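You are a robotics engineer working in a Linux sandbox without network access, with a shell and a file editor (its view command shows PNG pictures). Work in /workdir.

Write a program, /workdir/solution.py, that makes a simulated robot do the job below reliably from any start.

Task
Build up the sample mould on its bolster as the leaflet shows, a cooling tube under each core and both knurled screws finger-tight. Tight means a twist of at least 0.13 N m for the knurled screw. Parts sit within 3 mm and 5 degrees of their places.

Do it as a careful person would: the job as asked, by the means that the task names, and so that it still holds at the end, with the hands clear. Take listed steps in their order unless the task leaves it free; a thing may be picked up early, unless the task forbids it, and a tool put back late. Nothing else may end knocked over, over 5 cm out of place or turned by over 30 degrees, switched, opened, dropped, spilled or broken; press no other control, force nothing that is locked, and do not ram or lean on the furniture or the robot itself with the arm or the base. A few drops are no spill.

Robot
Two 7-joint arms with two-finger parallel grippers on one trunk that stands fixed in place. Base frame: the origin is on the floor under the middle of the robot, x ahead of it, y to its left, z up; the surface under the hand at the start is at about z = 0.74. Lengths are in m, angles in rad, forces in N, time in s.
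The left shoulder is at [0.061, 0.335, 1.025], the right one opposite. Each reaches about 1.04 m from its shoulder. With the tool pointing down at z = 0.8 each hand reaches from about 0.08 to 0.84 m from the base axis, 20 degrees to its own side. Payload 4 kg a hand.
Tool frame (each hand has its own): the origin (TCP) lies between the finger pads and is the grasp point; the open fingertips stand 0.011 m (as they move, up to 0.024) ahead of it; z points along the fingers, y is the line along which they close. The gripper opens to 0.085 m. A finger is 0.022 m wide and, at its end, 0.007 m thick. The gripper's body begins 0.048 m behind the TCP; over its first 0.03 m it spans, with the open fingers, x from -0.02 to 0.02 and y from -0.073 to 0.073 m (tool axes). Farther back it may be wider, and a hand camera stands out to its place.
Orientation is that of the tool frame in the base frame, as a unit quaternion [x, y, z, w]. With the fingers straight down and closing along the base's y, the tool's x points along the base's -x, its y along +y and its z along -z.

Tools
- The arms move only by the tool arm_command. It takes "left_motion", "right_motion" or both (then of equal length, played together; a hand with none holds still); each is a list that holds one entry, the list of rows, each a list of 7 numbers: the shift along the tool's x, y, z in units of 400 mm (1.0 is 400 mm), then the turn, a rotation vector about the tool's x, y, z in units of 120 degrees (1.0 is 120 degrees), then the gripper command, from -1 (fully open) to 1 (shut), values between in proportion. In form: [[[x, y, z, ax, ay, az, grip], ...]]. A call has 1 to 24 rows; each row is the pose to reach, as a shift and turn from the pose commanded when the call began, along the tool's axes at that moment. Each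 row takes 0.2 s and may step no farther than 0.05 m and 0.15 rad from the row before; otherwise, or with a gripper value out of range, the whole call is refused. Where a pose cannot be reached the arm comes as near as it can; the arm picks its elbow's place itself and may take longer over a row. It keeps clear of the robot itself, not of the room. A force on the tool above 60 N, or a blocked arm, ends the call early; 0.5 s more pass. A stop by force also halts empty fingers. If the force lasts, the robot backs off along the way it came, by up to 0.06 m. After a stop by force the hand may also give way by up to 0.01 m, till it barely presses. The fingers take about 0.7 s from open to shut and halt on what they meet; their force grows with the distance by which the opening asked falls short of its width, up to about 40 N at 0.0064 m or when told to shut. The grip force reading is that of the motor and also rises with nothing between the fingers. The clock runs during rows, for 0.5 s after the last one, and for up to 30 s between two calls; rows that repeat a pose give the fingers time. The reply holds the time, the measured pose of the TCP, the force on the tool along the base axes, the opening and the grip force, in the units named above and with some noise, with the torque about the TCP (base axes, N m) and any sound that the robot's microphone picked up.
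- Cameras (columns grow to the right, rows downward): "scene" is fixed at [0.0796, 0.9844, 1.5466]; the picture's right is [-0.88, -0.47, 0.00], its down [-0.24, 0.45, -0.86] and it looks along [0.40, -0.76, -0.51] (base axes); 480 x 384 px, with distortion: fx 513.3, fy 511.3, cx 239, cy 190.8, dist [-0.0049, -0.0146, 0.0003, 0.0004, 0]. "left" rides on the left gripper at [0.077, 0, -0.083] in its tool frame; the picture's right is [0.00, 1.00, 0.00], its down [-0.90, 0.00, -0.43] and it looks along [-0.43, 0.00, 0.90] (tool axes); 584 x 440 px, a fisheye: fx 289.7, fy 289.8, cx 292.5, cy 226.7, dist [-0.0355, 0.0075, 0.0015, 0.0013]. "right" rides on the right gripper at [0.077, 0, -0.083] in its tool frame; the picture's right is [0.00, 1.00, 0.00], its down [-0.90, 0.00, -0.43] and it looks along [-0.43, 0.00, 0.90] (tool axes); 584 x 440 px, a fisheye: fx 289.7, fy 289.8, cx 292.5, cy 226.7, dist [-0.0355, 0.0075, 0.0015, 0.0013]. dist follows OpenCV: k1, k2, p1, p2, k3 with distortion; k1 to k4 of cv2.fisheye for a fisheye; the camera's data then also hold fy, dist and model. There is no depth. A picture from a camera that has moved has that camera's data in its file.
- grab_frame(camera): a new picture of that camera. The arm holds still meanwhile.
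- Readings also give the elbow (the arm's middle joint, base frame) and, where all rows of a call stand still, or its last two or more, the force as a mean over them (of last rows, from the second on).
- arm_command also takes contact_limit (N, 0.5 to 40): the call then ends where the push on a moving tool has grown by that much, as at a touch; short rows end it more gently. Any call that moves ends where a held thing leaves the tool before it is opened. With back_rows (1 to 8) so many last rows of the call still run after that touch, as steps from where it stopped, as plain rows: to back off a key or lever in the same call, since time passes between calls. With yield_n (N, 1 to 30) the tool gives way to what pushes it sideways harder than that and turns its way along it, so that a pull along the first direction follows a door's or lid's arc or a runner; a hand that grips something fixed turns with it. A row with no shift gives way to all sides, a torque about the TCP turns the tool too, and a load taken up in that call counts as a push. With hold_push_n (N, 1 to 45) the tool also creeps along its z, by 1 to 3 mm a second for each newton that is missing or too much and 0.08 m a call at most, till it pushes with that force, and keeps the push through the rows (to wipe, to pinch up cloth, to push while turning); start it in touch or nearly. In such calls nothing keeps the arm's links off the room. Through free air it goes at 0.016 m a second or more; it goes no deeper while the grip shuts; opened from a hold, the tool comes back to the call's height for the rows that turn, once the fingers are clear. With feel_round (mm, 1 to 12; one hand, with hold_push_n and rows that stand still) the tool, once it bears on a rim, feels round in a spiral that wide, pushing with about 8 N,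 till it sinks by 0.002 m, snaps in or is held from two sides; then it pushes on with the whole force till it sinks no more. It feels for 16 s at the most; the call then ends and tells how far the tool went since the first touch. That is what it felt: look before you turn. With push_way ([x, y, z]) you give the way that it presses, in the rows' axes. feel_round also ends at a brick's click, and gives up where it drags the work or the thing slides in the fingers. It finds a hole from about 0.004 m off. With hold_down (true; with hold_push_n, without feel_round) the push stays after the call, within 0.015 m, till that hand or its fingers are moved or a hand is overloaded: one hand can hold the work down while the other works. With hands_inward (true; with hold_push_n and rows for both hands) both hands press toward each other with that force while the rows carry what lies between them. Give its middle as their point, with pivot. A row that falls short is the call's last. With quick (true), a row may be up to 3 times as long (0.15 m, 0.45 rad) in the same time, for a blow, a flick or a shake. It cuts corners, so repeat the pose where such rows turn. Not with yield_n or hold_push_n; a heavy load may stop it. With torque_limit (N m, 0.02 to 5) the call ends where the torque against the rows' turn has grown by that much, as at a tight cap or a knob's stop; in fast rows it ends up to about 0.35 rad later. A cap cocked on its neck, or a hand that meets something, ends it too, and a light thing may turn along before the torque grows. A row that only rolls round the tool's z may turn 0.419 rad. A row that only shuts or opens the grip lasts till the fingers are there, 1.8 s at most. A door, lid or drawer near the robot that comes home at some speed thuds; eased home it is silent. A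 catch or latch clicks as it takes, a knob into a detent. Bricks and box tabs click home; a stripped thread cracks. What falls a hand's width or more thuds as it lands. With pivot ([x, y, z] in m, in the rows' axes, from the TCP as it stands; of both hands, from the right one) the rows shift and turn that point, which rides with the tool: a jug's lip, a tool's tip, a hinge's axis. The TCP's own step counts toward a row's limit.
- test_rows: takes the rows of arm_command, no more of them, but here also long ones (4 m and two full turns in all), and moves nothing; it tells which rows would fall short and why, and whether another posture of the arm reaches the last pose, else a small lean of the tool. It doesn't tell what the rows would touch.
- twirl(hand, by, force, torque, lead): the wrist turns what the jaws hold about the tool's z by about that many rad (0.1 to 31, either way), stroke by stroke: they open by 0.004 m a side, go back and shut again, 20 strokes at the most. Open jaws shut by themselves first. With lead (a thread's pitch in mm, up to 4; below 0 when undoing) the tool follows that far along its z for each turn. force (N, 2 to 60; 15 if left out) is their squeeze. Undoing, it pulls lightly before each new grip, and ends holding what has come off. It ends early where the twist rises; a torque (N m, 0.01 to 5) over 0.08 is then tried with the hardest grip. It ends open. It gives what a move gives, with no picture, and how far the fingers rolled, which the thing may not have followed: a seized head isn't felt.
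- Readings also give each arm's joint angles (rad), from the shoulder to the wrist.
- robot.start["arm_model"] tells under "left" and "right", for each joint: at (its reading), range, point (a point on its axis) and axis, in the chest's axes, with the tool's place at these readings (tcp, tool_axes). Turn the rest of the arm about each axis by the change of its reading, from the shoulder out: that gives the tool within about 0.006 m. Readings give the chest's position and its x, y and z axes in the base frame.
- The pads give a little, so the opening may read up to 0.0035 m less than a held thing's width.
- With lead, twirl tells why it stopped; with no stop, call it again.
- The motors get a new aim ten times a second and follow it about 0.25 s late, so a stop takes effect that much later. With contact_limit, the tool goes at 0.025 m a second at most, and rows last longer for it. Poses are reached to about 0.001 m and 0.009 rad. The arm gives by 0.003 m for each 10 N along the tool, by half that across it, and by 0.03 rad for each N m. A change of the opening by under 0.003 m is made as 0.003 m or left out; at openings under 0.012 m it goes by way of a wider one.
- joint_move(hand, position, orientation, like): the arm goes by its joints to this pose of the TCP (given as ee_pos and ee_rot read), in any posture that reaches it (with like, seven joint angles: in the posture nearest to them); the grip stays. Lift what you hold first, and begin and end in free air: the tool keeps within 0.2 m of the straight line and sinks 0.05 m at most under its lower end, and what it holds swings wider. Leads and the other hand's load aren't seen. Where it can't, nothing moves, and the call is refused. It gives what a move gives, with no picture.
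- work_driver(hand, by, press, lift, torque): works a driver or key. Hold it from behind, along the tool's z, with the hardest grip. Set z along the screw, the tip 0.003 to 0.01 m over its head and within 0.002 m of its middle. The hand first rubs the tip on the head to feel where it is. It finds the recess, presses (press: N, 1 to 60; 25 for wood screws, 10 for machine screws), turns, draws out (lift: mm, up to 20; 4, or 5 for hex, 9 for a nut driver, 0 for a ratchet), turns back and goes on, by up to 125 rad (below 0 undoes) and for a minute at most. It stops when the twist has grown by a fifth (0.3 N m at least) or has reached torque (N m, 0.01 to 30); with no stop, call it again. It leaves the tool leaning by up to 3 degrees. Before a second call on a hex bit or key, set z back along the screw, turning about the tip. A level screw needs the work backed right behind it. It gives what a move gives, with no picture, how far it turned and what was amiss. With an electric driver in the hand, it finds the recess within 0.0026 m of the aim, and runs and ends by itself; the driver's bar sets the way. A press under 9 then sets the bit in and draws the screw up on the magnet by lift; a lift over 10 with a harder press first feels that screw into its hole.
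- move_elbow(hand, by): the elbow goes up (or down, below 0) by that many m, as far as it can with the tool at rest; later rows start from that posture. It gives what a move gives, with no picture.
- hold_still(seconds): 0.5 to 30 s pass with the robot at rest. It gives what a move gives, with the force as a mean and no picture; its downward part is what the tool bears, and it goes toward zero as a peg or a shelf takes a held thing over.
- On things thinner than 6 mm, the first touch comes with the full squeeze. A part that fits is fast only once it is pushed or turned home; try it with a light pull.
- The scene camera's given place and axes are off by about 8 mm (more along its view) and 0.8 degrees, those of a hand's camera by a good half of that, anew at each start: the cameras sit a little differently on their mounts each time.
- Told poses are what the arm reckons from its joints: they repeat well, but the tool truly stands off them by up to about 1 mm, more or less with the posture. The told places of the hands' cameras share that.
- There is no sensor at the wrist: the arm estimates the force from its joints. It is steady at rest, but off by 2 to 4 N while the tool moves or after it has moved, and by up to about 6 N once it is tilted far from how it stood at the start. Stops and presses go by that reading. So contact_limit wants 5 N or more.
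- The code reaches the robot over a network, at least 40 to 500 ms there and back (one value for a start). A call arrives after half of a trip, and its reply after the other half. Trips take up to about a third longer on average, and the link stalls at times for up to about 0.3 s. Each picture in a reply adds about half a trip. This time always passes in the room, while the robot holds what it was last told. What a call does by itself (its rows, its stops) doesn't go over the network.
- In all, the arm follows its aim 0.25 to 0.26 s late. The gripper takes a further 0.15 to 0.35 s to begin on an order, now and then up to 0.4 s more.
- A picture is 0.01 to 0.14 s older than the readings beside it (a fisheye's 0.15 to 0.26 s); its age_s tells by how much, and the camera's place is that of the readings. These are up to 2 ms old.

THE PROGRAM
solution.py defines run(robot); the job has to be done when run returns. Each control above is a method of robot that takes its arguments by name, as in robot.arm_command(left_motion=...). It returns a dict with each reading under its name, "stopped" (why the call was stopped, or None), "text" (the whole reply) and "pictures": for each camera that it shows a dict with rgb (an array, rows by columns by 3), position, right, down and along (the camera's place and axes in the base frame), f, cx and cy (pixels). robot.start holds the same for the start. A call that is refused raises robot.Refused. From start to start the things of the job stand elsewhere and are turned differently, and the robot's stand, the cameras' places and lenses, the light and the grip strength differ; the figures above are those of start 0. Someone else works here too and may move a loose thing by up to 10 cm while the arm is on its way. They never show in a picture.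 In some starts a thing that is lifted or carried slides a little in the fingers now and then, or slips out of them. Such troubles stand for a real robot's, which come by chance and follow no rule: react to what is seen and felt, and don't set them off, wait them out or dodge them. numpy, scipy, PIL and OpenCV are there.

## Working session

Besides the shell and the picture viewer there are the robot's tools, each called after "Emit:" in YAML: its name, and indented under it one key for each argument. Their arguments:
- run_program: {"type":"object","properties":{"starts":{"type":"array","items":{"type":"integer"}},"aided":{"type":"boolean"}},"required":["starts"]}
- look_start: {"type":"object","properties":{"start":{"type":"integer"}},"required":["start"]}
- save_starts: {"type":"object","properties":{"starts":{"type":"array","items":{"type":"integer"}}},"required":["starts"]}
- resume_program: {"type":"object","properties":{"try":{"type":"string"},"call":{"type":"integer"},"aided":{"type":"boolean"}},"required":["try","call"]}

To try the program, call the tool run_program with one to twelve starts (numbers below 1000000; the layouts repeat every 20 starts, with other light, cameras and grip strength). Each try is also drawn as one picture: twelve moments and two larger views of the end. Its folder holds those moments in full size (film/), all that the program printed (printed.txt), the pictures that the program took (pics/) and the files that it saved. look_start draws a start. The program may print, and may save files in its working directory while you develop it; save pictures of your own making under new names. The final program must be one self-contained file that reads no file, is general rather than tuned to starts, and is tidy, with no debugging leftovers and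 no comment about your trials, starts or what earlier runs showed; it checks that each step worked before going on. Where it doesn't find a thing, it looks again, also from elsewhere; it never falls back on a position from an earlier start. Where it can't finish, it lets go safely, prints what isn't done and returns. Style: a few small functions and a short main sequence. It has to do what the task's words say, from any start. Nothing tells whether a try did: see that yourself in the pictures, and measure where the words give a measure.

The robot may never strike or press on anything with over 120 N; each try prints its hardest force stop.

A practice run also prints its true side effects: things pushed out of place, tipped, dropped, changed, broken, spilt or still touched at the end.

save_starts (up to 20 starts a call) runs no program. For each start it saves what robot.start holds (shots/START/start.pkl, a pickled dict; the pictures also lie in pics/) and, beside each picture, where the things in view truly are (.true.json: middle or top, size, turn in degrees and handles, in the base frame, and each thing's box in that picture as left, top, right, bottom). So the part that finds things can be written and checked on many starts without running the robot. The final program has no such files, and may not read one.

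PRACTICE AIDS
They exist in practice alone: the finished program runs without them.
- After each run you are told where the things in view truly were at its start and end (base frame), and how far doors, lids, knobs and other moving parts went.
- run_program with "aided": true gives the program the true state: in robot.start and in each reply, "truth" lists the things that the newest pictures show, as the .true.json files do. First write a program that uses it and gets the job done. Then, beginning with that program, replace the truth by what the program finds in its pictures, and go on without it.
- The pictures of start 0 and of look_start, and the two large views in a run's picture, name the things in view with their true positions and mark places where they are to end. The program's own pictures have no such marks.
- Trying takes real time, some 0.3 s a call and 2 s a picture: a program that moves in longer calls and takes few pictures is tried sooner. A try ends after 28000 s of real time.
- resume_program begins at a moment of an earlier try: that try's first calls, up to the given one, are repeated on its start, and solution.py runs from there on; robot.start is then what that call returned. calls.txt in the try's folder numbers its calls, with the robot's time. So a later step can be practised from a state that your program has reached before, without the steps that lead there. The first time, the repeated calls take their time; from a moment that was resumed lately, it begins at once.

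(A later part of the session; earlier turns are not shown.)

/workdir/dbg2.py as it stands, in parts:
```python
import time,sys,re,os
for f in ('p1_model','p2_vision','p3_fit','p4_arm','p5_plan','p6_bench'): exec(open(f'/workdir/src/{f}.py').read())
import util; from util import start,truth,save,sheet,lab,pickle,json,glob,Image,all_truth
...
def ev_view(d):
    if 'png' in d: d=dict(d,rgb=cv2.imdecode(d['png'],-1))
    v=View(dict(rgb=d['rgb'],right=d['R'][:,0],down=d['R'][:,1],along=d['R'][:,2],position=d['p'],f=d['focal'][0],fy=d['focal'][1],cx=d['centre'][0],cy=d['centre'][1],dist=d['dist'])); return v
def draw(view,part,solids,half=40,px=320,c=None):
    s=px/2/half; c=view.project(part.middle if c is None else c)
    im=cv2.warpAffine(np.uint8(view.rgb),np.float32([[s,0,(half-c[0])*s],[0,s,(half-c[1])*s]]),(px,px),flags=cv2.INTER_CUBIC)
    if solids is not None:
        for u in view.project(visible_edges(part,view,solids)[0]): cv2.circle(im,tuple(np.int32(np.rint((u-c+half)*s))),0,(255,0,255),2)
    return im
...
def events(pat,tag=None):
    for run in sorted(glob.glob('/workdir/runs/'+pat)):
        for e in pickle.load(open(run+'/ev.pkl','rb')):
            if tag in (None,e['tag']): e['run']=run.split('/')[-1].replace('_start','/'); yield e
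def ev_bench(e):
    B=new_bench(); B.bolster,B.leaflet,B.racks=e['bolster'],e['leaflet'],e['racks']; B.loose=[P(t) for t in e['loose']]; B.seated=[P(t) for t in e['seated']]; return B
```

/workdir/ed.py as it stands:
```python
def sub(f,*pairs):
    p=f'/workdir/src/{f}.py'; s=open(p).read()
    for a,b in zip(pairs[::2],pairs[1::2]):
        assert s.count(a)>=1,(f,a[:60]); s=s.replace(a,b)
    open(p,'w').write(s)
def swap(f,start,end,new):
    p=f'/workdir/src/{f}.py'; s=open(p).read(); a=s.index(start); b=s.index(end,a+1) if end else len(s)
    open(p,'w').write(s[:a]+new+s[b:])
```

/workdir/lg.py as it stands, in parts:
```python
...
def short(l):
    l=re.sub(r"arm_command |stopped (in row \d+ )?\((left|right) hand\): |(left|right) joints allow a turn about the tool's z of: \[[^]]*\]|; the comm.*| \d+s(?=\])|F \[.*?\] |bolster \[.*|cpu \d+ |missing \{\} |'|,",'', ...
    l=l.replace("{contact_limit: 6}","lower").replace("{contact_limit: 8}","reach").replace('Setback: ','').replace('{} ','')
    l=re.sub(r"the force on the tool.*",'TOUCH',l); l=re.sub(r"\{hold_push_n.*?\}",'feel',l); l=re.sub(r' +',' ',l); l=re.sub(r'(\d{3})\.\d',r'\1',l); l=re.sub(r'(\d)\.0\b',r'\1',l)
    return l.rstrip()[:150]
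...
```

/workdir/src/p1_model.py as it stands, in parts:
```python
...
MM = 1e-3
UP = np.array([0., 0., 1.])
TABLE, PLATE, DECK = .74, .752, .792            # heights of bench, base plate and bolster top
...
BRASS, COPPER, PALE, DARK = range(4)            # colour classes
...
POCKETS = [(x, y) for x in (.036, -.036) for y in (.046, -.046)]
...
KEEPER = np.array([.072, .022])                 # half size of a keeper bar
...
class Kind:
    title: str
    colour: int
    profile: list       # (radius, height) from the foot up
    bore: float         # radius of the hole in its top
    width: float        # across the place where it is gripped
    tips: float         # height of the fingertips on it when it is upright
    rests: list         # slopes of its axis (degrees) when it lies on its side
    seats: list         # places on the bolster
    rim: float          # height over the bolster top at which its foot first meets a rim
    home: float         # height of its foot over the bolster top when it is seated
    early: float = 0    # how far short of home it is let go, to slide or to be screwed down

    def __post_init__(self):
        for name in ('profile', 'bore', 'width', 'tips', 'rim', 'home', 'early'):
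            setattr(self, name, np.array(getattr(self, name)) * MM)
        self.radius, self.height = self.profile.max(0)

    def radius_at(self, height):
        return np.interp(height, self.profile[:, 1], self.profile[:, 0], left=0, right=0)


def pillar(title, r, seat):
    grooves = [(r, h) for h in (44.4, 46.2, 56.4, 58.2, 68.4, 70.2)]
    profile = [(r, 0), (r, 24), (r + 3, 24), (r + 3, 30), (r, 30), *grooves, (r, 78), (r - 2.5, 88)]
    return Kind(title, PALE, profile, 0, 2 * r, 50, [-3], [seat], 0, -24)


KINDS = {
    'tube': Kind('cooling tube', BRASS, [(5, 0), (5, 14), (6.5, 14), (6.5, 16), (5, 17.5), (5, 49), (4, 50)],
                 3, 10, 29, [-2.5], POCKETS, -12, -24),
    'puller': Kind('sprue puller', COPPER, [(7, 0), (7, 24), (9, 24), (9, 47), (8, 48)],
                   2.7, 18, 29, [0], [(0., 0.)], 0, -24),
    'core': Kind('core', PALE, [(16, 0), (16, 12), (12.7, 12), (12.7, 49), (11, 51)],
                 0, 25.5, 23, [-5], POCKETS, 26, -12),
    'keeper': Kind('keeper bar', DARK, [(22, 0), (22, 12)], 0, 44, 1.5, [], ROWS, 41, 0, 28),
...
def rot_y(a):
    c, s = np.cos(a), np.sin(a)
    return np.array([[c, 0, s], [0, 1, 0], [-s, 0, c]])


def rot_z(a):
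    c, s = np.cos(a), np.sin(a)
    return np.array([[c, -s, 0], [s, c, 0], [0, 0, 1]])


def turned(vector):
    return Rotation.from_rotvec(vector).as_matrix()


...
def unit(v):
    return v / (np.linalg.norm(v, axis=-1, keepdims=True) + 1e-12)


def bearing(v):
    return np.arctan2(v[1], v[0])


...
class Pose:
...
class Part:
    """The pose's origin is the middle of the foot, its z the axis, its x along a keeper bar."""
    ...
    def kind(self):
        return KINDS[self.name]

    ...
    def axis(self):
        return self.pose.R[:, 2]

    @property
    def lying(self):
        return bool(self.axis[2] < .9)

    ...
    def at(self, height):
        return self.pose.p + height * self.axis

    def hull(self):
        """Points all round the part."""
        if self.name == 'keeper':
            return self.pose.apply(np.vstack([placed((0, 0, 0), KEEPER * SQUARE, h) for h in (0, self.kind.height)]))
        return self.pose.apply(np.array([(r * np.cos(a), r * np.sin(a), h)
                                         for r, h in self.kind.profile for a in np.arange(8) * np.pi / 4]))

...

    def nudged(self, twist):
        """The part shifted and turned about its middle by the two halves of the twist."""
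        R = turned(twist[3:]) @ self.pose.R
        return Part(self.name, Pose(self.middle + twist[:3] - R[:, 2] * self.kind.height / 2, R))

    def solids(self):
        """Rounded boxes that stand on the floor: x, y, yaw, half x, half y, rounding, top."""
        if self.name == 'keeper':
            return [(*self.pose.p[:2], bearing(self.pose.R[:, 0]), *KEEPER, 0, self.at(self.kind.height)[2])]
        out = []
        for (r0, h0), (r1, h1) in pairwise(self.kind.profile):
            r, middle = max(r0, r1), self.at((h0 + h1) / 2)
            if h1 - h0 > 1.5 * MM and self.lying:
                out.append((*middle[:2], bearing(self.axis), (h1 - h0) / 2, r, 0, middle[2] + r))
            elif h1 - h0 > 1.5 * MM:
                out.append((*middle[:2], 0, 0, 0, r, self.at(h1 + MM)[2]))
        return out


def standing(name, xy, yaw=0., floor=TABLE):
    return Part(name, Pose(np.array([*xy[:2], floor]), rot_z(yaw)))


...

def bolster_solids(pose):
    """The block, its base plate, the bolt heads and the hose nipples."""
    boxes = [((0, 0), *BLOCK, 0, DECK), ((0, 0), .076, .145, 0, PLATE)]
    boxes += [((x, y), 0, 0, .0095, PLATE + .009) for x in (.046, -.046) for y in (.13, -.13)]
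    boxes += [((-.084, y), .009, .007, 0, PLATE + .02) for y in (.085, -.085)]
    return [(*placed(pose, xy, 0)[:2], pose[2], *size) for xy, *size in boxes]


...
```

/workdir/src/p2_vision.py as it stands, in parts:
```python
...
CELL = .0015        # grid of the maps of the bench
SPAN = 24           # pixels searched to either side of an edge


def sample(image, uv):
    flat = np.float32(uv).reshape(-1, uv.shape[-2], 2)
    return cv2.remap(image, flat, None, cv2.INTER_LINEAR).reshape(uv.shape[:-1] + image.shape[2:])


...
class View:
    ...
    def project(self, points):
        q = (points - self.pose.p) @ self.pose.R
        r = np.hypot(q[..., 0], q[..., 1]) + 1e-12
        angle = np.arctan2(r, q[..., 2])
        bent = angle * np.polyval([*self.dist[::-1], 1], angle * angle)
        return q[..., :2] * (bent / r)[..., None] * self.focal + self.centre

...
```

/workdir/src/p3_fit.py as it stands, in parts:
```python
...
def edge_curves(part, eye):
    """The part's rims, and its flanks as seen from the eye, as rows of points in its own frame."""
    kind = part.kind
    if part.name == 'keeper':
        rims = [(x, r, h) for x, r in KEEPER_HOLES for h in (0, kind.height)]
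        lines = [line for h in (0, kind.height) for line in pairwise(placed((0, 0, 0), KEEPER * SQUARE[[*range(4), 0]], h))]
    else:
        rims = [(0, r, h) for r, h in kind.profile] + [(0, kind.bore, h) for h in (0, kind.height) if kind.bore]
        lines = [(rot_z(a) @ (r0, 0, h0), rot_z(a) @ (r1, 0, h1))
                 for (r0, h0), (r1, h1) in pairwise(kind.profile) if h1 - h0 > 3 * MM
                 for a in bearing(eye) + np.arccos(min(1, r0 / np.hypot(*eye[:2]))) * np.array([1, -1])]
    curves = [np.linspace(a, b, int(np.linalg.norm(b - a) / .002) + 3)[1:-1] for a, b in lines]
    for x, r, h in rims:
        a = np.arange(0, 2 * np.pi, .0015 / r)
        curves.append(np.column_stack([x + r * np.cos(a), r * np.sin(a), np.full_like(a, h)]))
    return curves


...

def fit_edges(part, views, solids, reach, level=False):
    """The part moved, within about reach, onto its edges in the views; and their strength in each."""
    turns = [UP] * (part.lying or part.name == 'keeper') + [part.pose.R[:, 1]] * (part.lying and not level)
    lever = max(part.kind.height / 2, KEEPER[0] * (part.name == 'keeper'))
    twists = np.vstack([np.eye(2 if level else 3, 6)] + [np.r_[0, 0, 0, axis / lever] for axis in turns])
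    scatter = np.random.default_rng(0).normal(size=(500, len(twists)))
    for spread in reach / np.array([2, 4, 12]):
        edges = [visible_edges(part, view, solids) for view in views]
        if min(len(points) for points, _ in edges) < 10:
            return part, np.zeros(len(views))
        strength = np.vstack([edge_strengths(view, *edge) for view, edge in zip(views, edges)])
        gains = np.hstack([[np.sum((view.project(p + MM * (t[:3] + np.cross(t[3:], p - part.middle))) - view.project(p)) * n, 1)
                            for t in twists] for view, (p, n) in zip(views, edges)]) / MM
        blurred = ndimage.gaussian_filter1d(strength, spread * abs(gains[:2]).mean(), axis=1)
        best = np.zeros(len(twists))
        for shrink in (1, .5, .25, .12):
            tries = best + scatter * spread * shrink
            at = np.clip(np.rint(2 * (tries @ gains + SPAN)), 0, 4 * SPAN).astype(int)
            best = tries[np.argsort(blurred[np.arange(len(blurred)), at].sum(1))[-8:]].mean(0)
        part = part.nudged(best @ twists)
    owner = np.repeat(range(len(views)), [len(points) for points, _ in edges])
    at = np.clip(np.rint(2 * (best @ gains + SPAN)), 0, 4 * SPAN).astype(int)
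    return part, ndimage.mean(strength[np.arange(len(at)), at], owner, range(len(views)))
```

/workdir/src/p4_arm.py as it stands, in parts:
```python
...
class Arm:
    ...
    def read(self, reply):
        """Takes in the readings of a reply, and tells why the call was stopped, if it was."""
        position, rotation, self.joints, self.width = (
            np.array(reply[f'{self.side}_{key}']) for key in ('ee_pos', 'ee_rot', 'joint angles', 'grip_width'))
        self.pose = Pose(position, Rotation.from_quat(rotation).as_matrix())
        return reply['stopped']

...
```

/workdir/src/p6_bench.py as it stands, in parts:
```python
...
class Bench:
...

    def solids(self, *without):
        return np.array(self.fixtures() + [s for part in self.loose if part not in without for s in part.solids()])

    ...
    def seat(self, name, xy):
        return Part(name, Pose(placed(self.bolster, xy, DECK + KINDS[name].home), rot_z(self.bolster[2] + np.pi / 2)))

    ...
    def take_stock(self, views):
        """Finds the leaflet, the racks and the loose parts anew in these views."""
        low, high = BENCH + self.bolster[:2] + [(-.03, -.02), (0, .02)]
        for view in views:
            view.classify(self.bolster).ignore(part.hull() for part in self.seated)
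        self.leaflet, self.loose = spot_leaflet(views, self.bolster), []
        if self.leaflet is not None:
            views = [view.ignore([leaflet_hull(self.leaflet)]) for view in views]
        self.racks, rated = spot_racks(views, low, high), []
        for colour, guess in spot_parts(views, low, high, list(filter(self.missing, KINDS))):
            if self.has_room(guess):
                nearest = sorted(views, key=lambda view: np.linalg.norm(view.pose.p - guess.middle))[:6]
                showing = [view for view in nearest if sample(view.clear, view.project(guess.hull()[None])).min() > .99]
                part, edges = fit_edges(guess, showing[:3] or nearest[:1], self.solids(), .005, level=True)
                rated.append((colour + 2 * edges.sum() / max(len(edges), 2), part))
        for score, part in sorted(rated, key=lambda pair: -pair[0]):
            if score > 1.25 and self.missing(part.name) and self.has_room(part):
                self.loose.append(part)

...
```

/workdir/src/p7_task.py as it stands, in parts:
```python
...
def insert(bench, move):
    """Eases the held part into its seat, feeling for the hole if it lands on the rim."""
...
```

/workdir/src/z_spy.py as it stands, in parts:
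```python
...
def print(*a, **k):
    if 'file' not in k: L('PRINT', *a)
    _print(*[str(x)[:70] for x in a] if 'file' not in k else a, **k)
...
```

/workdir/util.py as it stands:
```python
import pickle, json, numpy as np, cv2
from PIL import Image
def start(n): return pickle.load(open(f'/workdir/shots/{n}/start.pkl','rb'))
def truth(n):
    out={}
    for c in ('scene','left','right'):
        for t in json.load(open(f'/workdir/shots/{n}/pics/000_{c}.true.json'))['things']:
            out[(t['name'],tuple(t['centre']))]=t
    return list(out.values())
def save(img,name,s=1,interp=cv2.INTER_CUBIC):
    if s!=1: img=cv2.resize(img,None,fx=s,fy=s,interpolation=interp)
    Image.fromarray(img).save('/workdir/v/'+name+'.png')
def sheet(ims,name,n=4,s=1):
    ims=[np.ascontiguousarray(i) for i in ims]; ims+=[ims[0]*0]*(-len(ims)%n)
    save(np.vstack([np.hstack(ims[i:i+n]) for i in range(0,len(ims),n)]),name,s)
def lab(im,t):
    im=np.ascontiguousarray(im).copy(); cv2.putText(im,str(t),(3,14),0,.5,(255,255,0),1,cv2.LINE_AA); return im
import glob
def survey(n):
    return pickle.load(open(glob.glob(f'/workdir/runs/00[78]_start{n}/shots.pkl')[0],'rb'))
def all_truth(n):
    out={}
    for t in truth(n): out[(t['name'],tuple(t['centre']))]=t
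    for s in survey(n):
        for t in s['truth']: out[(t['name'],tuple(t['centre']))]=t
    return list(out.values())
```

View /workdir/v/deck1.png

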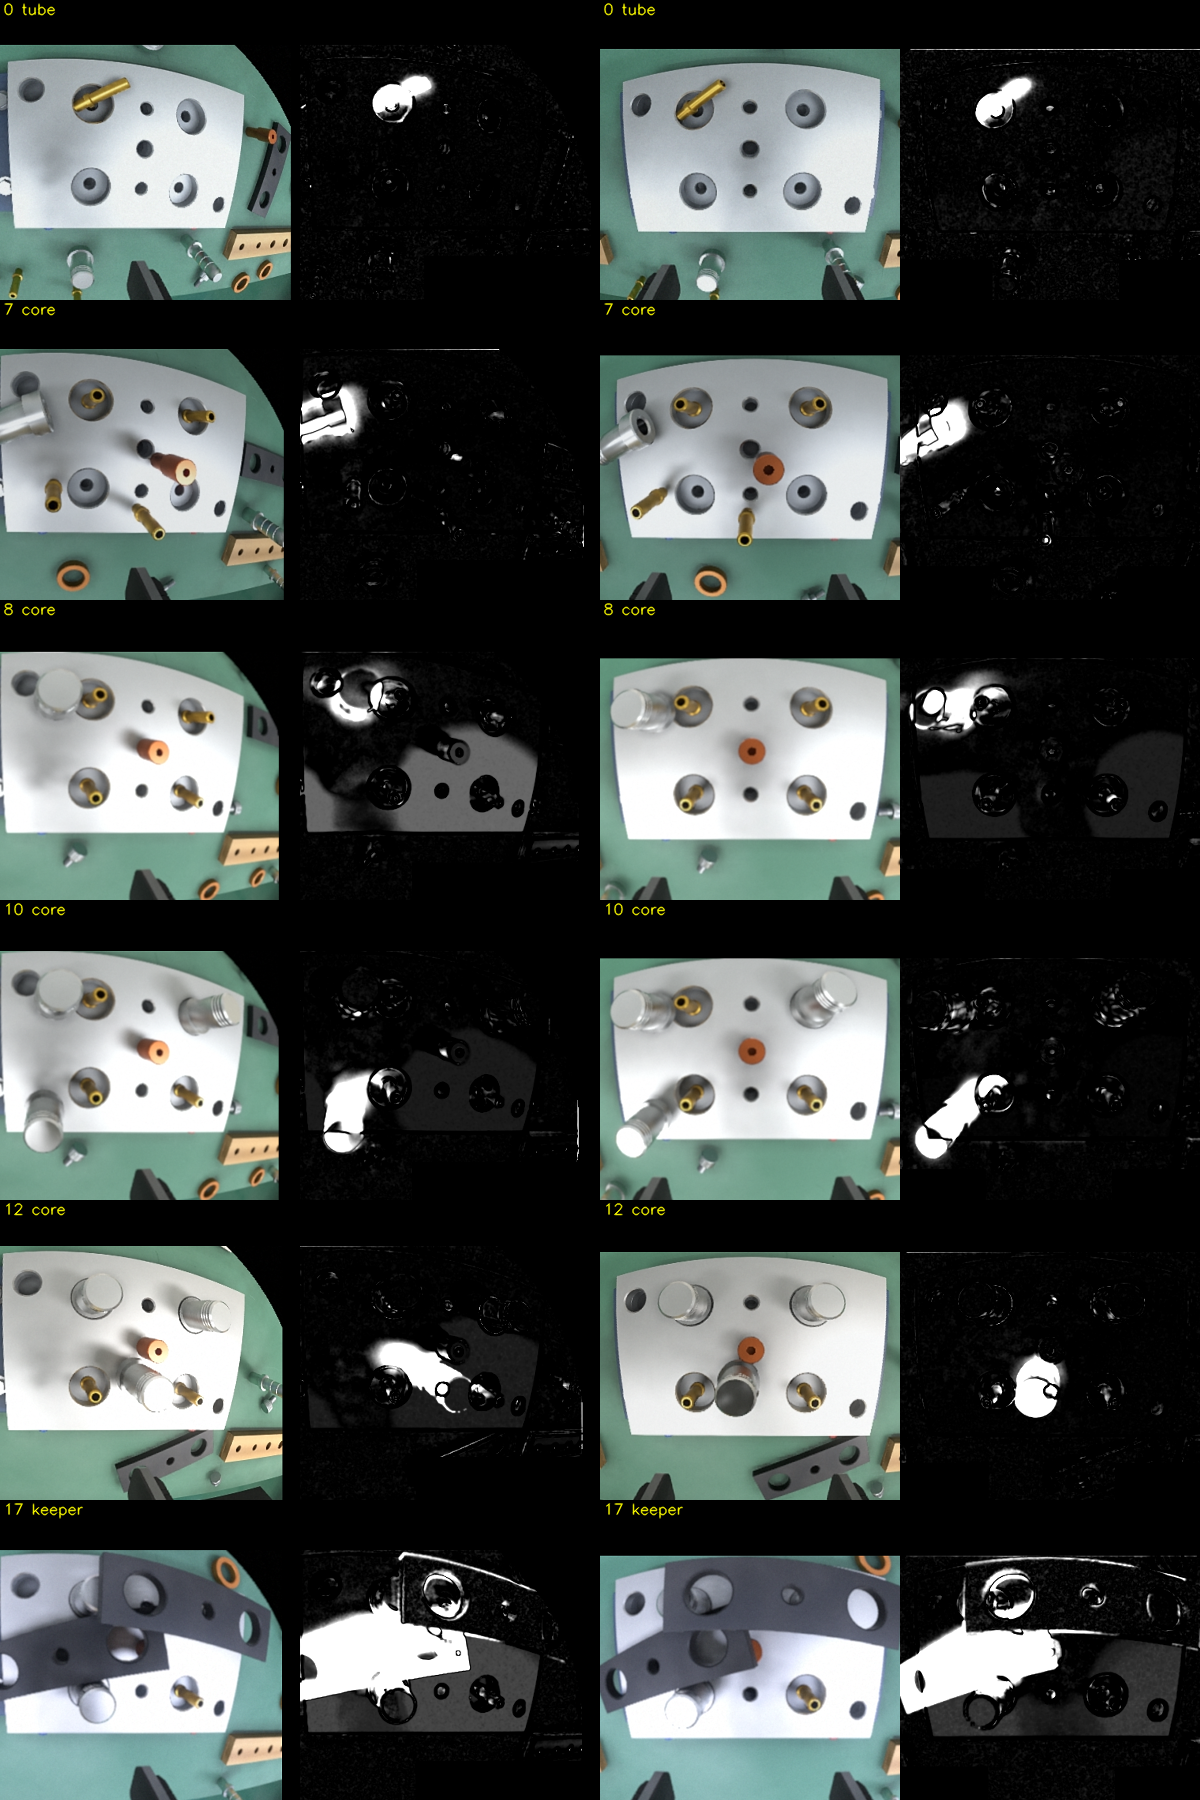

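```bash
cd /workdir && cat > u4.py <<'E'
import glob,lg
for d in sorted(glob.glob('runs/01[45]_*')):
    L=[l for l in open(d+'/log.txt') if l.startswith('[')]
    last=None
    for i,l in enumerate(L):
        if 'PICK' in l: last=i
        if 'feel_round' in l and last is not None:
            print('==',d[5:]); j=last
            while j<len(L) and (j==last or 'PICK' not in L[j]):
                if 'inspect' not in L[j] and 'reach' not in lg.short(L[j]) and 'search_b' not in L[j] and 'survey' not in L[j]: print(lg.short(L[j])[:130])
                j+=1
                if j>last+12: break
            last=None
E
python u4.py | head -90
```

```text
== 014_start0
[337] PICK core right cost 0.07 at [481 -126 787] tilt 0 head 30 -> [656 -72.5 827] 0 30 w 25.5
[345] r lower [656 -72.8 832] w 0.0251 | TOUCH
[346] r feel [653 -74.9 833] w 0.0251 | it sank and bears again or is held from two sides; the com
[346] the right tool went since the first touch: [-0.0027 -0.002 0.001]
[347] r lower [653 -74.7 833] w 0.0251 | TOUCH
[348] r feel [656 -73.3 831] w 0.0251 |
[348] the right tool went since the first touch: [0.0025 0.0015 -0.0013]
[349] r lower [656 -73.4 831] w 0.0251 | TOUCH
[350] r feel [654 -75.3 832] w 0.0251 | it sank and bears again or is held from two sides; the com
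[350] the right tool went since the first touch: [-0.002 -0.0021 0.0005]
[351] r lower [654 -75 831] w 0.0251 | TOUCH
[352] r feel [656 -73.2 830] w 0.0251 |
== 014_start0
[526] PICK core right cost 0.13 at [578 122 788] tilt 12 head 60 -> [651 -165 828] 12 15 w 25.5
[534] r lower [651 -165 838] w 0.0251 | TOUCH
[535] r feel [652 -165 828] w 0.0251 |
[535] the right tool went since the first touch: [0 -0.0002 -0.0002]
[536] r lower [652 -165 828] w 0.0251 |
[545] confirm core [-1.7 5.1 1.1] 0.44 err [1.5 -1.5 -1.5] tilt 7
[545] PRINT the core does not sit in its place
== 014_start0
[612] PICK core left cost 0.20 at [703 331 789] tilt 24 head -30 -> [651 -156 829] 24 -60 w 25.5
[621] l lower [652 -157 880] w 0.0258 | TOUCH
[622] l feel [653 -155 877] w 0.0251 |
[622] the left tool went since the first touch: [0.0011 0.0013 -0.0024]
[623] l lower [653 -155 877] w 0.0251 | TOUCH
[624] l feel [652 -155 876] w 0.0251 |
[624] the left tool went since the first touch: [-0.0007 0.0007 -0.0013]
[625] l lower [652 -154 876] w 0.0251 | TOUCH
[626] l feel [655 -154 875] w 0.0251 |
[626] the left tool went since the first touch: [0.0018 0.0005 -0.0007]
[627] l lower [655 -154 873] w 0.0251 | TOUCH
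[628] l feel [653 -156 872] w 0.0251 |
== 014_start0
[704] PICK core left cost 0.20 at [704 331 789] tilt 24 head -30 -> [651 -156 829] 24 -60 w 25.5
[713] l lower [651 -157 881] w 0.0251 | TOUCH
[714] l feel [653 -156 880] w 0.0251 |
[714] the left tool went since the first touch: [0.0016 0.0008 -0.0011]
[715] l lower [653 -156 880] w 0.0251 | TOUCH
[716] l feel [654 -156 878] w 0.0251 |
[716] the left tool went since the first touch: [0.0014 0.0004 -0.0012]
[717] l lower [654 -156 878] w 0.0251 | TOUCH
[718] l feel [655 -154 878] w 0.0251 |
[718] the left tool went since the first touch: [-0.0001 0.0001 -0.0007]
[719] l lower [654 -153 878] w 0.0251 | TOUCH
[720] l feel [653 -153 877] w 0.0251 |
== 014_start1
[563] PICK screw left cost 0.24 at [607 229 766] tilt 58 head -34 -> [533 -2.9 833] 32 90 w 20
[570] carried [0.3 0 0.6] [4.3 7.1 -0] joints off [-0.6 0.3 -1 -0 1.2 -0.1 -0.9]
[572] l lower [532 -4.3 844] w 0.0196 | TOUCH
[573] l feel [533 -2.6 833] w 0.0196 | it sank and bears again or is held from two sides
[573] the left tool went since the first touch: [0.0002 0.0011 -0.0108]
[574] l lower [533 -2.6 833] w 0.0196 |
[582] twirl r {by: 31 force: 15 torque: 0.25 lead: 1.5} [533 -19.8 836] w 0.0297 |
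[582] fingers rolled: 15.882
[583] twirl r {by: 31 force: 15 torque: 0.25 lead: 1.5} [534 -20.2 835] w 0.0297 |
[583] fingers rolled: 10.612
[584] twirl r {by: 31 force: 15 torque: 0.25 lead: 1.5} [533 -20 834] w 0.0297 | the twist at the wrist rose to the torque asked f
== 014_start1
[670] PICK ring right cost 0.42 at [736 -386 765] tilt 12 head 0 -> [529 -69 829] 12 45 w 40
[678] r lower [530 -69.1 846] w 0.0388 | TOUCH
[679] r feel [529 -70.4 828] w 0.0388 | it sank and bears again or is held from two sides; the com
[679] the right tool went since the first touch: [-0.0002 -0.0011 -0.0175]
[680] r lower [529 -70.4 828] w 0.0388 |
[689] confirm ring [0 0.6 -0.3] 0.73 err [-1 0.4 0] tilt 0
== 014_start1
[695] PICK thick right cost 0.08 at [704 -201 816] tilt 12 head 15 -> [613 72.8 844] 12 45 w 20
[703] r lower [612 73.6 866] w 0.0199 | TOUCH
[704] r feel [614 72.9 844] w 0.0199 | it sank and bears again or is held from two sides; the com
[704] the right tool went since the first touch: [0.0003 -0.0008 -0.0222]
[705] r lower [614 72.8 844] w 0.0199 | TOUCH
[714] confirm thick [-0.1 1 0.6] 0.49 err [-0.9 0.3 0] tilt 0
== 014_start2
[141] PICK tube right cost 0.13 at [385 295 795] tilt 12 head 75 -> [602 -166 823] 12 15 w 10
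[150] r lower [602 -167 834] w 0.01 | TOUCH
[151] r feel [602 -166 823] w 0.01 | it sank and bears again or is held from two sides; the com
[151] the right tool went since the first touch: [-0.0003 0.0002 -0.0109]
[152] r lower [602 -166 823] w 0.01 |
[161] confirm tube [0.9 -0.9 -0.4] 0.8 err [1 0.4 0] tilt 0
== 014_start2
[239] PICK core right cost 0.06 at [683 -114 787] tilt 0 head 15 -> [607 -73.6 827] 0 30 w 25.5
[247] r lower [607 -72.7 836] w 0.0252 | TOUCH
[248] r feel [606 -73.7 826] w 0.0252 | it sank and bears again or is held from two sides; the com
[248] the right tool went since the first touch: [-0.0016 -0.0009 -0.0002]
[249] r lower [606 -73.6 826] w 0.0252 |
[258] confirm core [0.3 -0.2 0.8] 0.52 err [1.1 0.4 -0.5] tilt 0
== 014_start2
[386] PICK core left cost 0.20 at [765 109 789] tilt 24 head -30 -> [530 -157 829] 24 -60 w 25.5
[394] l lower [528 -157 838] w 0.026 | TOUCHTraceback (most recent call last):
  File "/workdir/u4.py", line 10, in <module>
    if 'inspect' not in L[j] and 'reach' not in lg.short(L[j]) and 'search_b' not in L[j] and 'survey' not in L[j]: print(lg.short(L[j])[:130])
                                                                                                                    ~~~~~^^^^^^^^^^^^^^^^^^^^^^
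BrokenPipeError: [Errno 32] Broken pipe
```

```bash
cd /workdir && export OMP_NUM_THREADS=1 OPENBLAS_NUM_THREADS=1 && rm -rf src_v2 && cp -r src src_v2 && cat > /tmp/e.py <<'E'
import sys; sys.path.insert(0,'/workdir')
from ed import *
swap('p1_model','    def solids(self):','def standing','''    def solids(self):
        """Rounded boxes that stand on the floor: x, y, yaw, half x, half y, rounding, top."""
        if self.name == 'keeper':
            yaw = bearing(self.pose.R[:, 0])
            half = ((self.hull() - self.middle) @ rot_z(yaw)).max(0)
            return [(*self.middle[:2], yaw, *half[:2], 0, self.middle[2] + half[2])]
        out, steep, flat = [], abs(self.axis[2]), np.hypot(*self.axis[:2])
        for (r0, h0), (r1, h1) in pairwise(self.kind.profile):
            r, half, middle = max(r0, r1), (h1 - h0) / 2, self.at((h0 + h1) / 2)
            if half > .75 * MM:
                top = middle[2] + half * steep + r * flat + MM * steep
                out.append((*middle[:2], bearing(self.axis), half * flat, r * (1 - steep), r * steep, top))
        return out


''')
swap('p1_model','    def nudged(self, twist):','    def solids','''    def nudged(self, twist):
        """The part shifted and turned about its middle by the two halves of the twist."""
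        return posed(self.name, self.middle + twist[:3], turned(twist[3:]) @ self.pose.R)

''')
swap('p1_model','def lying(','def bolster_solids','''def posed(name, middle, R):
    """A part by its middle and axes; of the axes in which it looks the same, those with z or else x uppermost."""
    if R[2, 2] < 0 and name in ('keeper', 'ring'):
        R = R @ rot_y(np.pi)
    if R[2, 2] < .999 and name != 'keeper':
        R = R @ rot_z(bearing(R[2]))
    return Part(name, Pose(middle - R[:, 2] * KINDS[name].height / 2, R))


def lying(name, xy, yaw, slope=0., floor=TABLE):
    """A part on its side with its middle over xy and its top end toward yaw."""
    r, h = KINDS[name].profile.T
    z = floor + np.max(r * np.cos(slope) - (h - h.max() / 2) * np.sin(slope))
    return posed(name, np.array([*xy[:2], z]), rot_z(yaw + np.pi) @ rot_y(slope - np.pi / 2))


''')
sub('p3_fit','''def fit_edges(part, views, solids, reach, level=False):
    """The part moved, within about reach, onto its edges in the views; and their strength in each."""
    turns = [UP] * (part.lying or part.name == 'keeper') + [part.pose.R[:, 1]] * (part.lying and not level)
    lever = max(part.kind.height / 2, KEEPER[0] * (part.name == 'keeper'))
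    twists = np.vstack([np.eye(2 if level else 3, 6)] + [np.r_[0, 0, 0, axis / lever] for axis in turns])
''','''def freedoms(part, freedom):
    """The twists by which the part may be fitted, each moving its far points about a unit."""
    bar = part.name == 'keeper'
    axes = [*part.pose.R.T[:2 + bar]] if freedom == FREE else [UP] * (part.lying or bar)
    turns = [np.r_[0, 0, 0, axis / np.linalg.norm(np.cross(axis, part.hull() - part.middle), axis=1).max()] for axis in axes]
    return np.vstack([np.eye(2 if freedom == LEVEL else 3, 6), *turns])


def fit_edges(part, views, solids, reach, freedom):
    """The part moved, within about reach, onto its edges in the views; and their strength in each."""
    twists = freedoms(part, freedom)
''')
sub('p2_vision','''SPAN = 24           # pixels searched to either side of an edge
''','''SPAN = 24           # pixels searched to either side of an edge
LEVEL, RISING, FREE = range(3)      # how a part may move in a fit: on its floor, also up and down, any way
''')
sub('p6_bench','level=True','LEVEL')
E
python /tmp/e.py; cat > u5.py <<'E'
exec(open('dbg2.py').read())
from collections import defaultdict
R=defaultdict(list); prev=None
for e in events('015*','seat'):
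    B=ev_bench(e); seat=B.seated.pop(); V=[ev_view(d) for d in e['views']]; S=B.solids()
    S=np.array([s for s in S if True]); t0=time.time()
    a,sa=fit_edges(seat,V,S,.003,RISING); b,sb=fit_edges(seat,V,S,.007,FREE); dt=time.time()-t0
    neg=np.nan
    if prev and prev[0]==e['run']: neg=fit_edges(seat,prev[1],S,.003,RISING)[1].mean()
    prev=e['run'],V
    top=lambda p:p.at(p.kind.height)-seat.at(p.kind.height)
    R[seat.name].append([sa.mean(),sb.mean()-sa.mean(),neg,np.hypot(*top(a)[:2])*1e3,top(a)[2]*1e3,np.hypot(*top(b)[:2])*1e3,top(b)[2]*1e3,np.degrees(np.arccos(b.axis[2])),dt])
np.set_printoptions(precision=2,suppress=True,linewidth=150)
print('score gain neg | dxy dz | free dxy dz tilt | t')
for k,v in R.items():
    v=np.array(v); print(k,len(v)); print('  ',np.nanmin(v,0)); print('  ',np.nanmedian(v,0)); print('  ',np.nanmax(v,0))
E
python u5.py
```

```text
Traceback (most recent call last):
  File "/workdir/u5.py", line 1, in <module>
    exec(open('dbg2.py').read())
    ~~~~^^^^^^^^^^^^^^^^^^^^^^^^
  File "<string>", line 2, in <module>
  File "<string>", line 152
    """A part by its middle and axes; of the axes in which it looks the same, those with z or else x uppermost."""
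    ^^^^^^^^^^^^^^^^^^^^^^^^^^^^^^^^^^^^^^^^^^^^^^^^^^^^^^^^^^^^^^^^^^^^^^^^^^^^^^^^^^^^^^^^^^^^^^^^^^^^^^^^^^^^^^
IndentationError: expected an indented block after function definition on line 151
```

```bash
cd /workdir && export OMP_NUM_THREADS=1 OPENBLAS_NUM_THREADS=1 && cp src_v2/p*.py src/ && sed -i "s/swap('p1_model','def lying(','def bolster_solids'/swap('p1_model','def lying(name','def bolster_solids'/" /tmp/e.py && python /tmp/e.py && python u5.py
```

```text
score gain neg | dxy dz | free dxy dz tilt | t
tube 34
   [ 0.7  -0.01  0.3   0.1  -3.14  0.02 -3.2   0.3   0.09]
   [ 0.76  0.    0.33  0.67 -0.39  0.78 -0.67  2.87  0.12]
   [0.8  0.02 0.43 1.83 1.37 1.95 0.69 7.97 0.29]
puller 7
   [ 0.77 -0.05  0.28  0.4  -0.19  0.24 -0.13  0.5   0.13]
   [ 0.78 -0.    0.29  0.62  0.15  0.7   0.1   0.73  0.2 ]
   [ 0.79 -0.    0.3   1.06  0.33  1.04  0.48  1.13  0.22]
core 21
   [ 0.41 -0.02  0.24  0.17 -0.04  0.25 -0.47  0.01  0.22]
   [0.5  0.   0.3  0.86 0.48 0.75 0.36 0.31 0.42]
   [0.56 0.01 0.35 1.6  1.05 1.59 0.8  5.18 0.74]
keeper 6
   [ 0.68 -0.01  0.24  0.07 -1.83  0.28 -1.29  0.98  1.04]
   [ 0.7   0.01  0.26  0.9  -0.83  0.55 -0.47  2.69  1.17]
   [ 0.75  0.02  0.27  1.36 -0.44  1.61  0.21  5.4   1.3 ]
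screw 4
   [ 0.73  0.    0.24  0.38  0.21  0.25 -0.17  0.8   0.29]
   [0.74 0.   0.28 0.56 0.4  0.68 0.35 2.89 0.33]
   [0.77 0.01 0.3  0.83 0.7  0.9  0.76 4.3  0.36]
ring 2
   [ 0.81 -0.    0.42  0.48 -0.22  0.41  0.15  2.04  0.56]
   [ 0.81 -0.    0.42  0.69 -0.22  0.5   0.23  2.49  0.59]
   [ 0.81  0.    0.42  0.89 -0.21  0.59  0.31  2.94  0.62]
```

```bash
cd /workdir && export OMP_NUM_THREADS=1 OPENBLAS_NUM_THREADS=1 && cat > u6.py <<'E'
exec(open('dbg2.py').read())
ims=[]; seen=set()
for e in events('015*','seat'):
    if e['part'][0]!='core' or (e['run'] in seen and len(e['seated'])!=9): continue
    seen.add(e['run'])
    B=ev_bench(e); seat=B.seated.pop(); V=[ev_view(d) for d in e['views']]; S=B.solids()
    a,sa=fit_edges(seat,V,S,.003,RISING)
    i=np.argmax([np.linalg.norm(v.pose.p-a.middle) for v in V])
    if len(ims)<12: ims+=[draw(V[i],a,None,42,300),lab(draw(V[i],a,S,42,300),np.round(sa,2))]
sheet(ims,'cores',4)
E
python u6.py
```

```text
(no output)
```

View /workdir/v/cores.png

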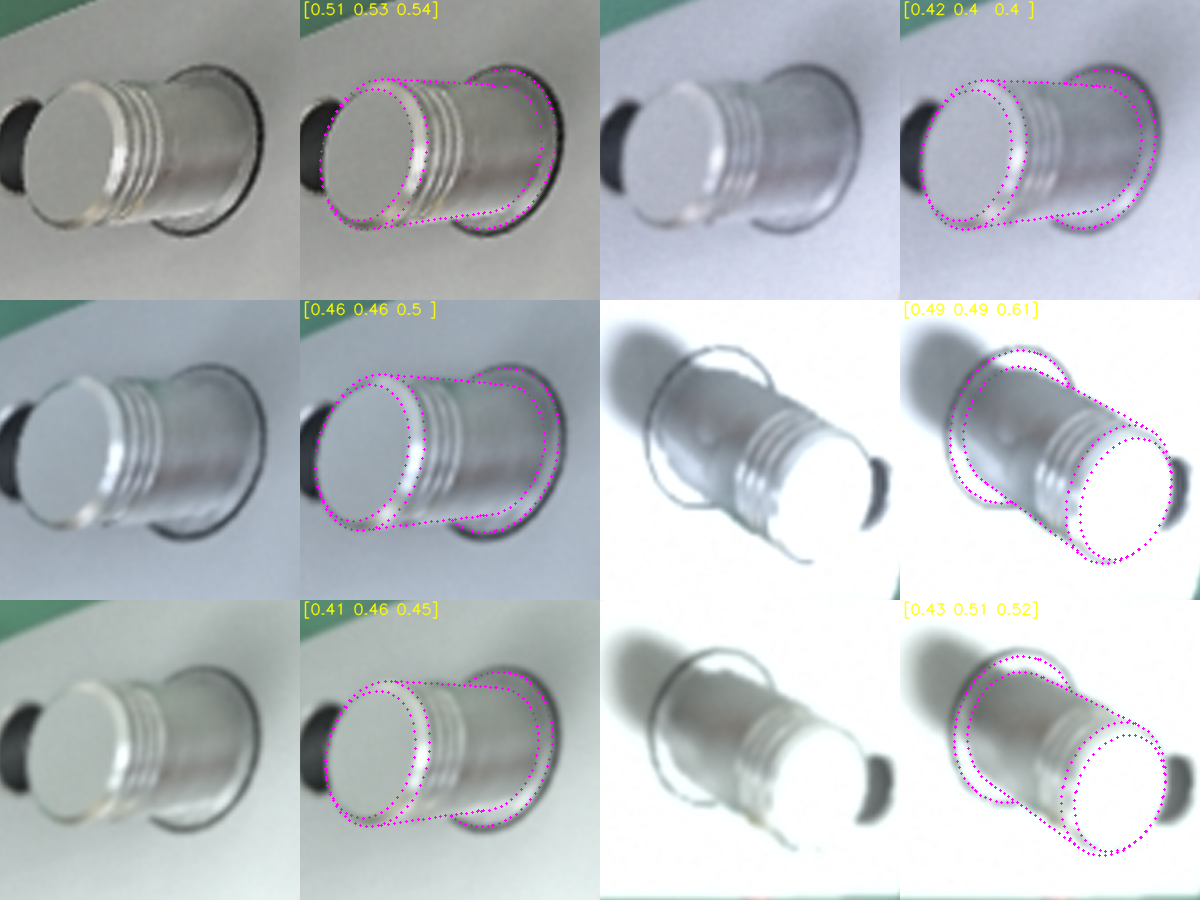

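```bash
cd /workdir && export OMP_NUM_THREADS=1 OPENBLAS_NUM_THREADS=1 && cat > u7.py <<'E'
exec(open('dbg2.py').read())
H=np.arange(30,52,.25); prof=[]
for e in events('015*','seat'):
    if e['part'][0]!='core': continue
    B=ev_bench(e); seat=B.seated.pop(); V=[ev_view(d) for d in e['views']]; S=B.solids()
    a,sa=fit_edges(seat,V,S,.003,RISING)
    v=max(V,key=lambda v:np.linalg.norm(v.pose.p-a.middle)); b=bearing(v.pose.p-a.middle)+np.linspace(-.9,.9,15)
    pts=np.array([[a.at(h*MM)+.0127*rot_z(x)[:,0] for x in b] for h in H])
    g=np.log(sample(v.rgb,v.project(pts))+20).mean(-1); prof.append(np.gradient(g,axis=0).mean(1))
prof=np.array(prof)
for h,m,s in zip(H[::2],abs(prof).mean(0)[::2],prof.mean(0)[::2]): print(h,round(m*1e3),round(s*1e3),end=' | ')
E
python u7.py
```

```text
30.0 1 1 | 30.5 1 1 | 31.0 1 0 | 31.5 1 0 | 32.0 1 0 | 32.5 1 0 | 33.0 1 -1 | 33.5 1 -1 | 34.0 1 -1 | 34.5 2 -1 | 35.0 2 -2 | 35.5 2 -2 | 36.0 2 -2 | 36.5 2 -1 | 37.0 4 2 | 37.5 7 6 | 38.0 14 14 | 38.5 20 20 | 39.0 21 21 | 39.5 15 15 | 40.0 11 0 | 40.5 16 -14 | 41.0 17 -15 | 41.5 9 -6 | 42.0 12 9 | 42.5 18 16 | 43.0 11 7 | 43.5 10 -8 | 44.0 16 -14 | 44.5 13 -7 | 45.0 11 7 | 45.5 21 19 | 46.0 16 14 | 46.5 9 -2 | 47.0 16 -14 | 47.5 19 -17 | 48.0 13 -8 | 48.5 16 12 | 49.0 30 27 | 49.5 34 32 | 50.0 26 26 | 50.5 15 15 | 51.0 9 9 | 51.5 8 7 | 
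```

```bash
cd /workdir && export OMP_NUM_THREADS=1 OPENBLAS_NUM_THREADS=1 && cat > /tmp/e.py <<'E'
import sys; sys.path.insert(0,'/workdir')
from ed import *
sub('p1_model','''to slide or to be screwed down
''','''to slide or to be screwed down
    grooves: tuple = ()     # heights of the lines that show round its flank
''',"'rim', 'home', 'early'):","'rim', 'home', 'early', 'grooves'):",
'''    grooves = [(r, h) for h in (44.4, 46.2, 56.4, 58.2, 68.4, 70.2)]
    profile = [(r, 0), (r, 24), (r + 3, 24), (r + 3, 30), (r, 30), *grooves, (r, 78), (r - 2.5, 88)]
    return Kind(title, PALE, profile, 0, 2 * r, 50, [-3], [seat], 0, -24)
''','''    profile = [(r, 0), (r, 24), (r + 3, 24), (r + 3, 30), (r, 30), (r, 78), (r - 2.5, 88)]
    return Kind(title, PALE, profile, 0, 2 * r, 50, [-3], [seat], 0, -24, 0, (44.4, 46.2, 56.4, 58.2, 68.4, 70.2))
''',"0, 25.5, 23, [-5], POCKETS, 26, -12),","0, 25.5, 23, [-5], POCKETS, 26, -12, 0, (38.8, 40.8, 42.5, 44, 45.6, 47.4)),")
sub('p3_fit','''if kind.bore]
''','''if kind.bore]
        rims += [(0, kind.radius_at(h), h) for h in kind.grooves]
''')
E
python /tmp/e.py; python u5.py | grep -A3 core
```

```text
score gain neg | dxy dz | free dxy dz tilt | t
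tube 34
   [ 0.7  -0.01  0.3   0.1  -3.14  0.02 -3.2   0.3   0.07]
   [ 0.76  0.    0.33  0.67 -0.39  0.78 -0.67  2.87  0.12]
--
core 21
   [ 0.38 -0.02  0.26  0.15  0.04  0.09 -2.21  0.08  0.54]
   [ 0.46 -0.    0.34  0.8   0.47  0.81  0.32  1.99  0.66]
   [0.51 0.01 0.4  1.68 1.61 1.66 0.92 5.61 1.06]
```

```bash
cd /workdir && export OMP_NUM_THREADS=1 OPENBLAS_NUM_THREADS=1 && cat > /tmp/e.py <<'E'
import sys; sys.path.insert(0,'/workdir')
from ed import *
sub('p1_model',"26, -12, 0, (38.8, 40.8, 42.5, 44, 45.6, 47.4)),","26, -12),")
E
python /tmp/e.py; grep -n "grooves" src/p*.py; diff <(cat src_v2/p6_bench.py) src/p6_bench.py; sed -n 20,62p src/p1_model.py
```

```text
src/p1_model.py:45:    grooves: tuple = ()     # heights of the lines that show round its flank
src/p1_model.py:48:        for name in ('profile', 'bore', 'width', 'tips', 'rim', 'home', 'early', 'grooves'):
src/p3_fit.py:18:        rims += [(0, kind.radius_at(h), h) for h in kind.grooves]
60c60
<                 part, edges = fit_edges(guess, showing[:3] or nearest[:1], self.solids(), .005, level=True)
---
>                 part, edges = fit_edges(guess, showing[:3] or nearest[:1], self.solids(), .005, LEVEL)
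UP = np.array([0., 0., 1.])
TABLE, PLATE, DECK = .74, .752, .792            # heights of bench, base plate and bolster top
BLOCK = np.array([.075, .115])                  # half size of the bolster
BENCH = np.array([[-.225, -.585], [.33, .585]])   # where things may lie, from the bolster's middle
BRASS, COPPER, PALE, DARK = range(4)            # colour classes
SQUARE = np.array([(1, 1), (-1, 1), (-1, -1), (1, -1)])
POCKETS = [(x, y) for x in (.036, -.036) for y in (.046, -.046)]
ROWS = [(.036, 0.), (-.036, 0.)]
KEEPER = np.array([.072, .022])                 # half size of a keeper bar
KEEPER_HOLES = [(-.046, .0135), (0., .0055), (.046, .0135)]


@dataclass
class Kind:
    title: str
    colour: int
    profile: list       # (radius, height) from the foot up
    bore: float         # radius of the hole in its top
    width: float        # across the place where it is gripped
    tips: float         # height of the fingertips on it when it is upright
    rests: list         # slopes of its axis (degrees) when it lies on its side
    seats: list         # places on the bolster
    rim: float          # height over the bolster top at which its foot first meets a rim
    home: float         # height of its foot over the bolster top when it is seated
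    early: float = 0    # how far short of home it is let go, to slide or to be screwed down
    grooves: tuple = ()     # heights of the lines that show round its flank

    def __post_init__(self):
        for name in ('profile', 'bore', 'width', 'tips', 'rim', 'home', 'early', 'grooves'):
            setattr(self, name, np.array(getattr(self, name)) * MM)
        self.radius, self.height = self.profile.max(0)

    def radius_at(self, height):
        return np.interp(height, self.profile[:, 1], self.profile[:, 0], left=0, right=0)


def pillar(title, r, seat):
    profile = [(r, 0), (r, 24), (r + 3, 24), (r + 3, 30), (r, 30), (r, 78), (r - 2.5, 88)]
    return Kind(title, PALE, profile, 0, 2 * r, 50, [-3], [seat], 0, -24, 0, (44.4, 46.2, 56.4, 58.2, 68.4, 70.2))


KINDS = {
    'tube': Kind('cooling tube', BRASS, [(5, 0), (5, 14), (6.5, 14), (6.5, 16), (5, 17.5), (5, 49), (4, 50)],
```

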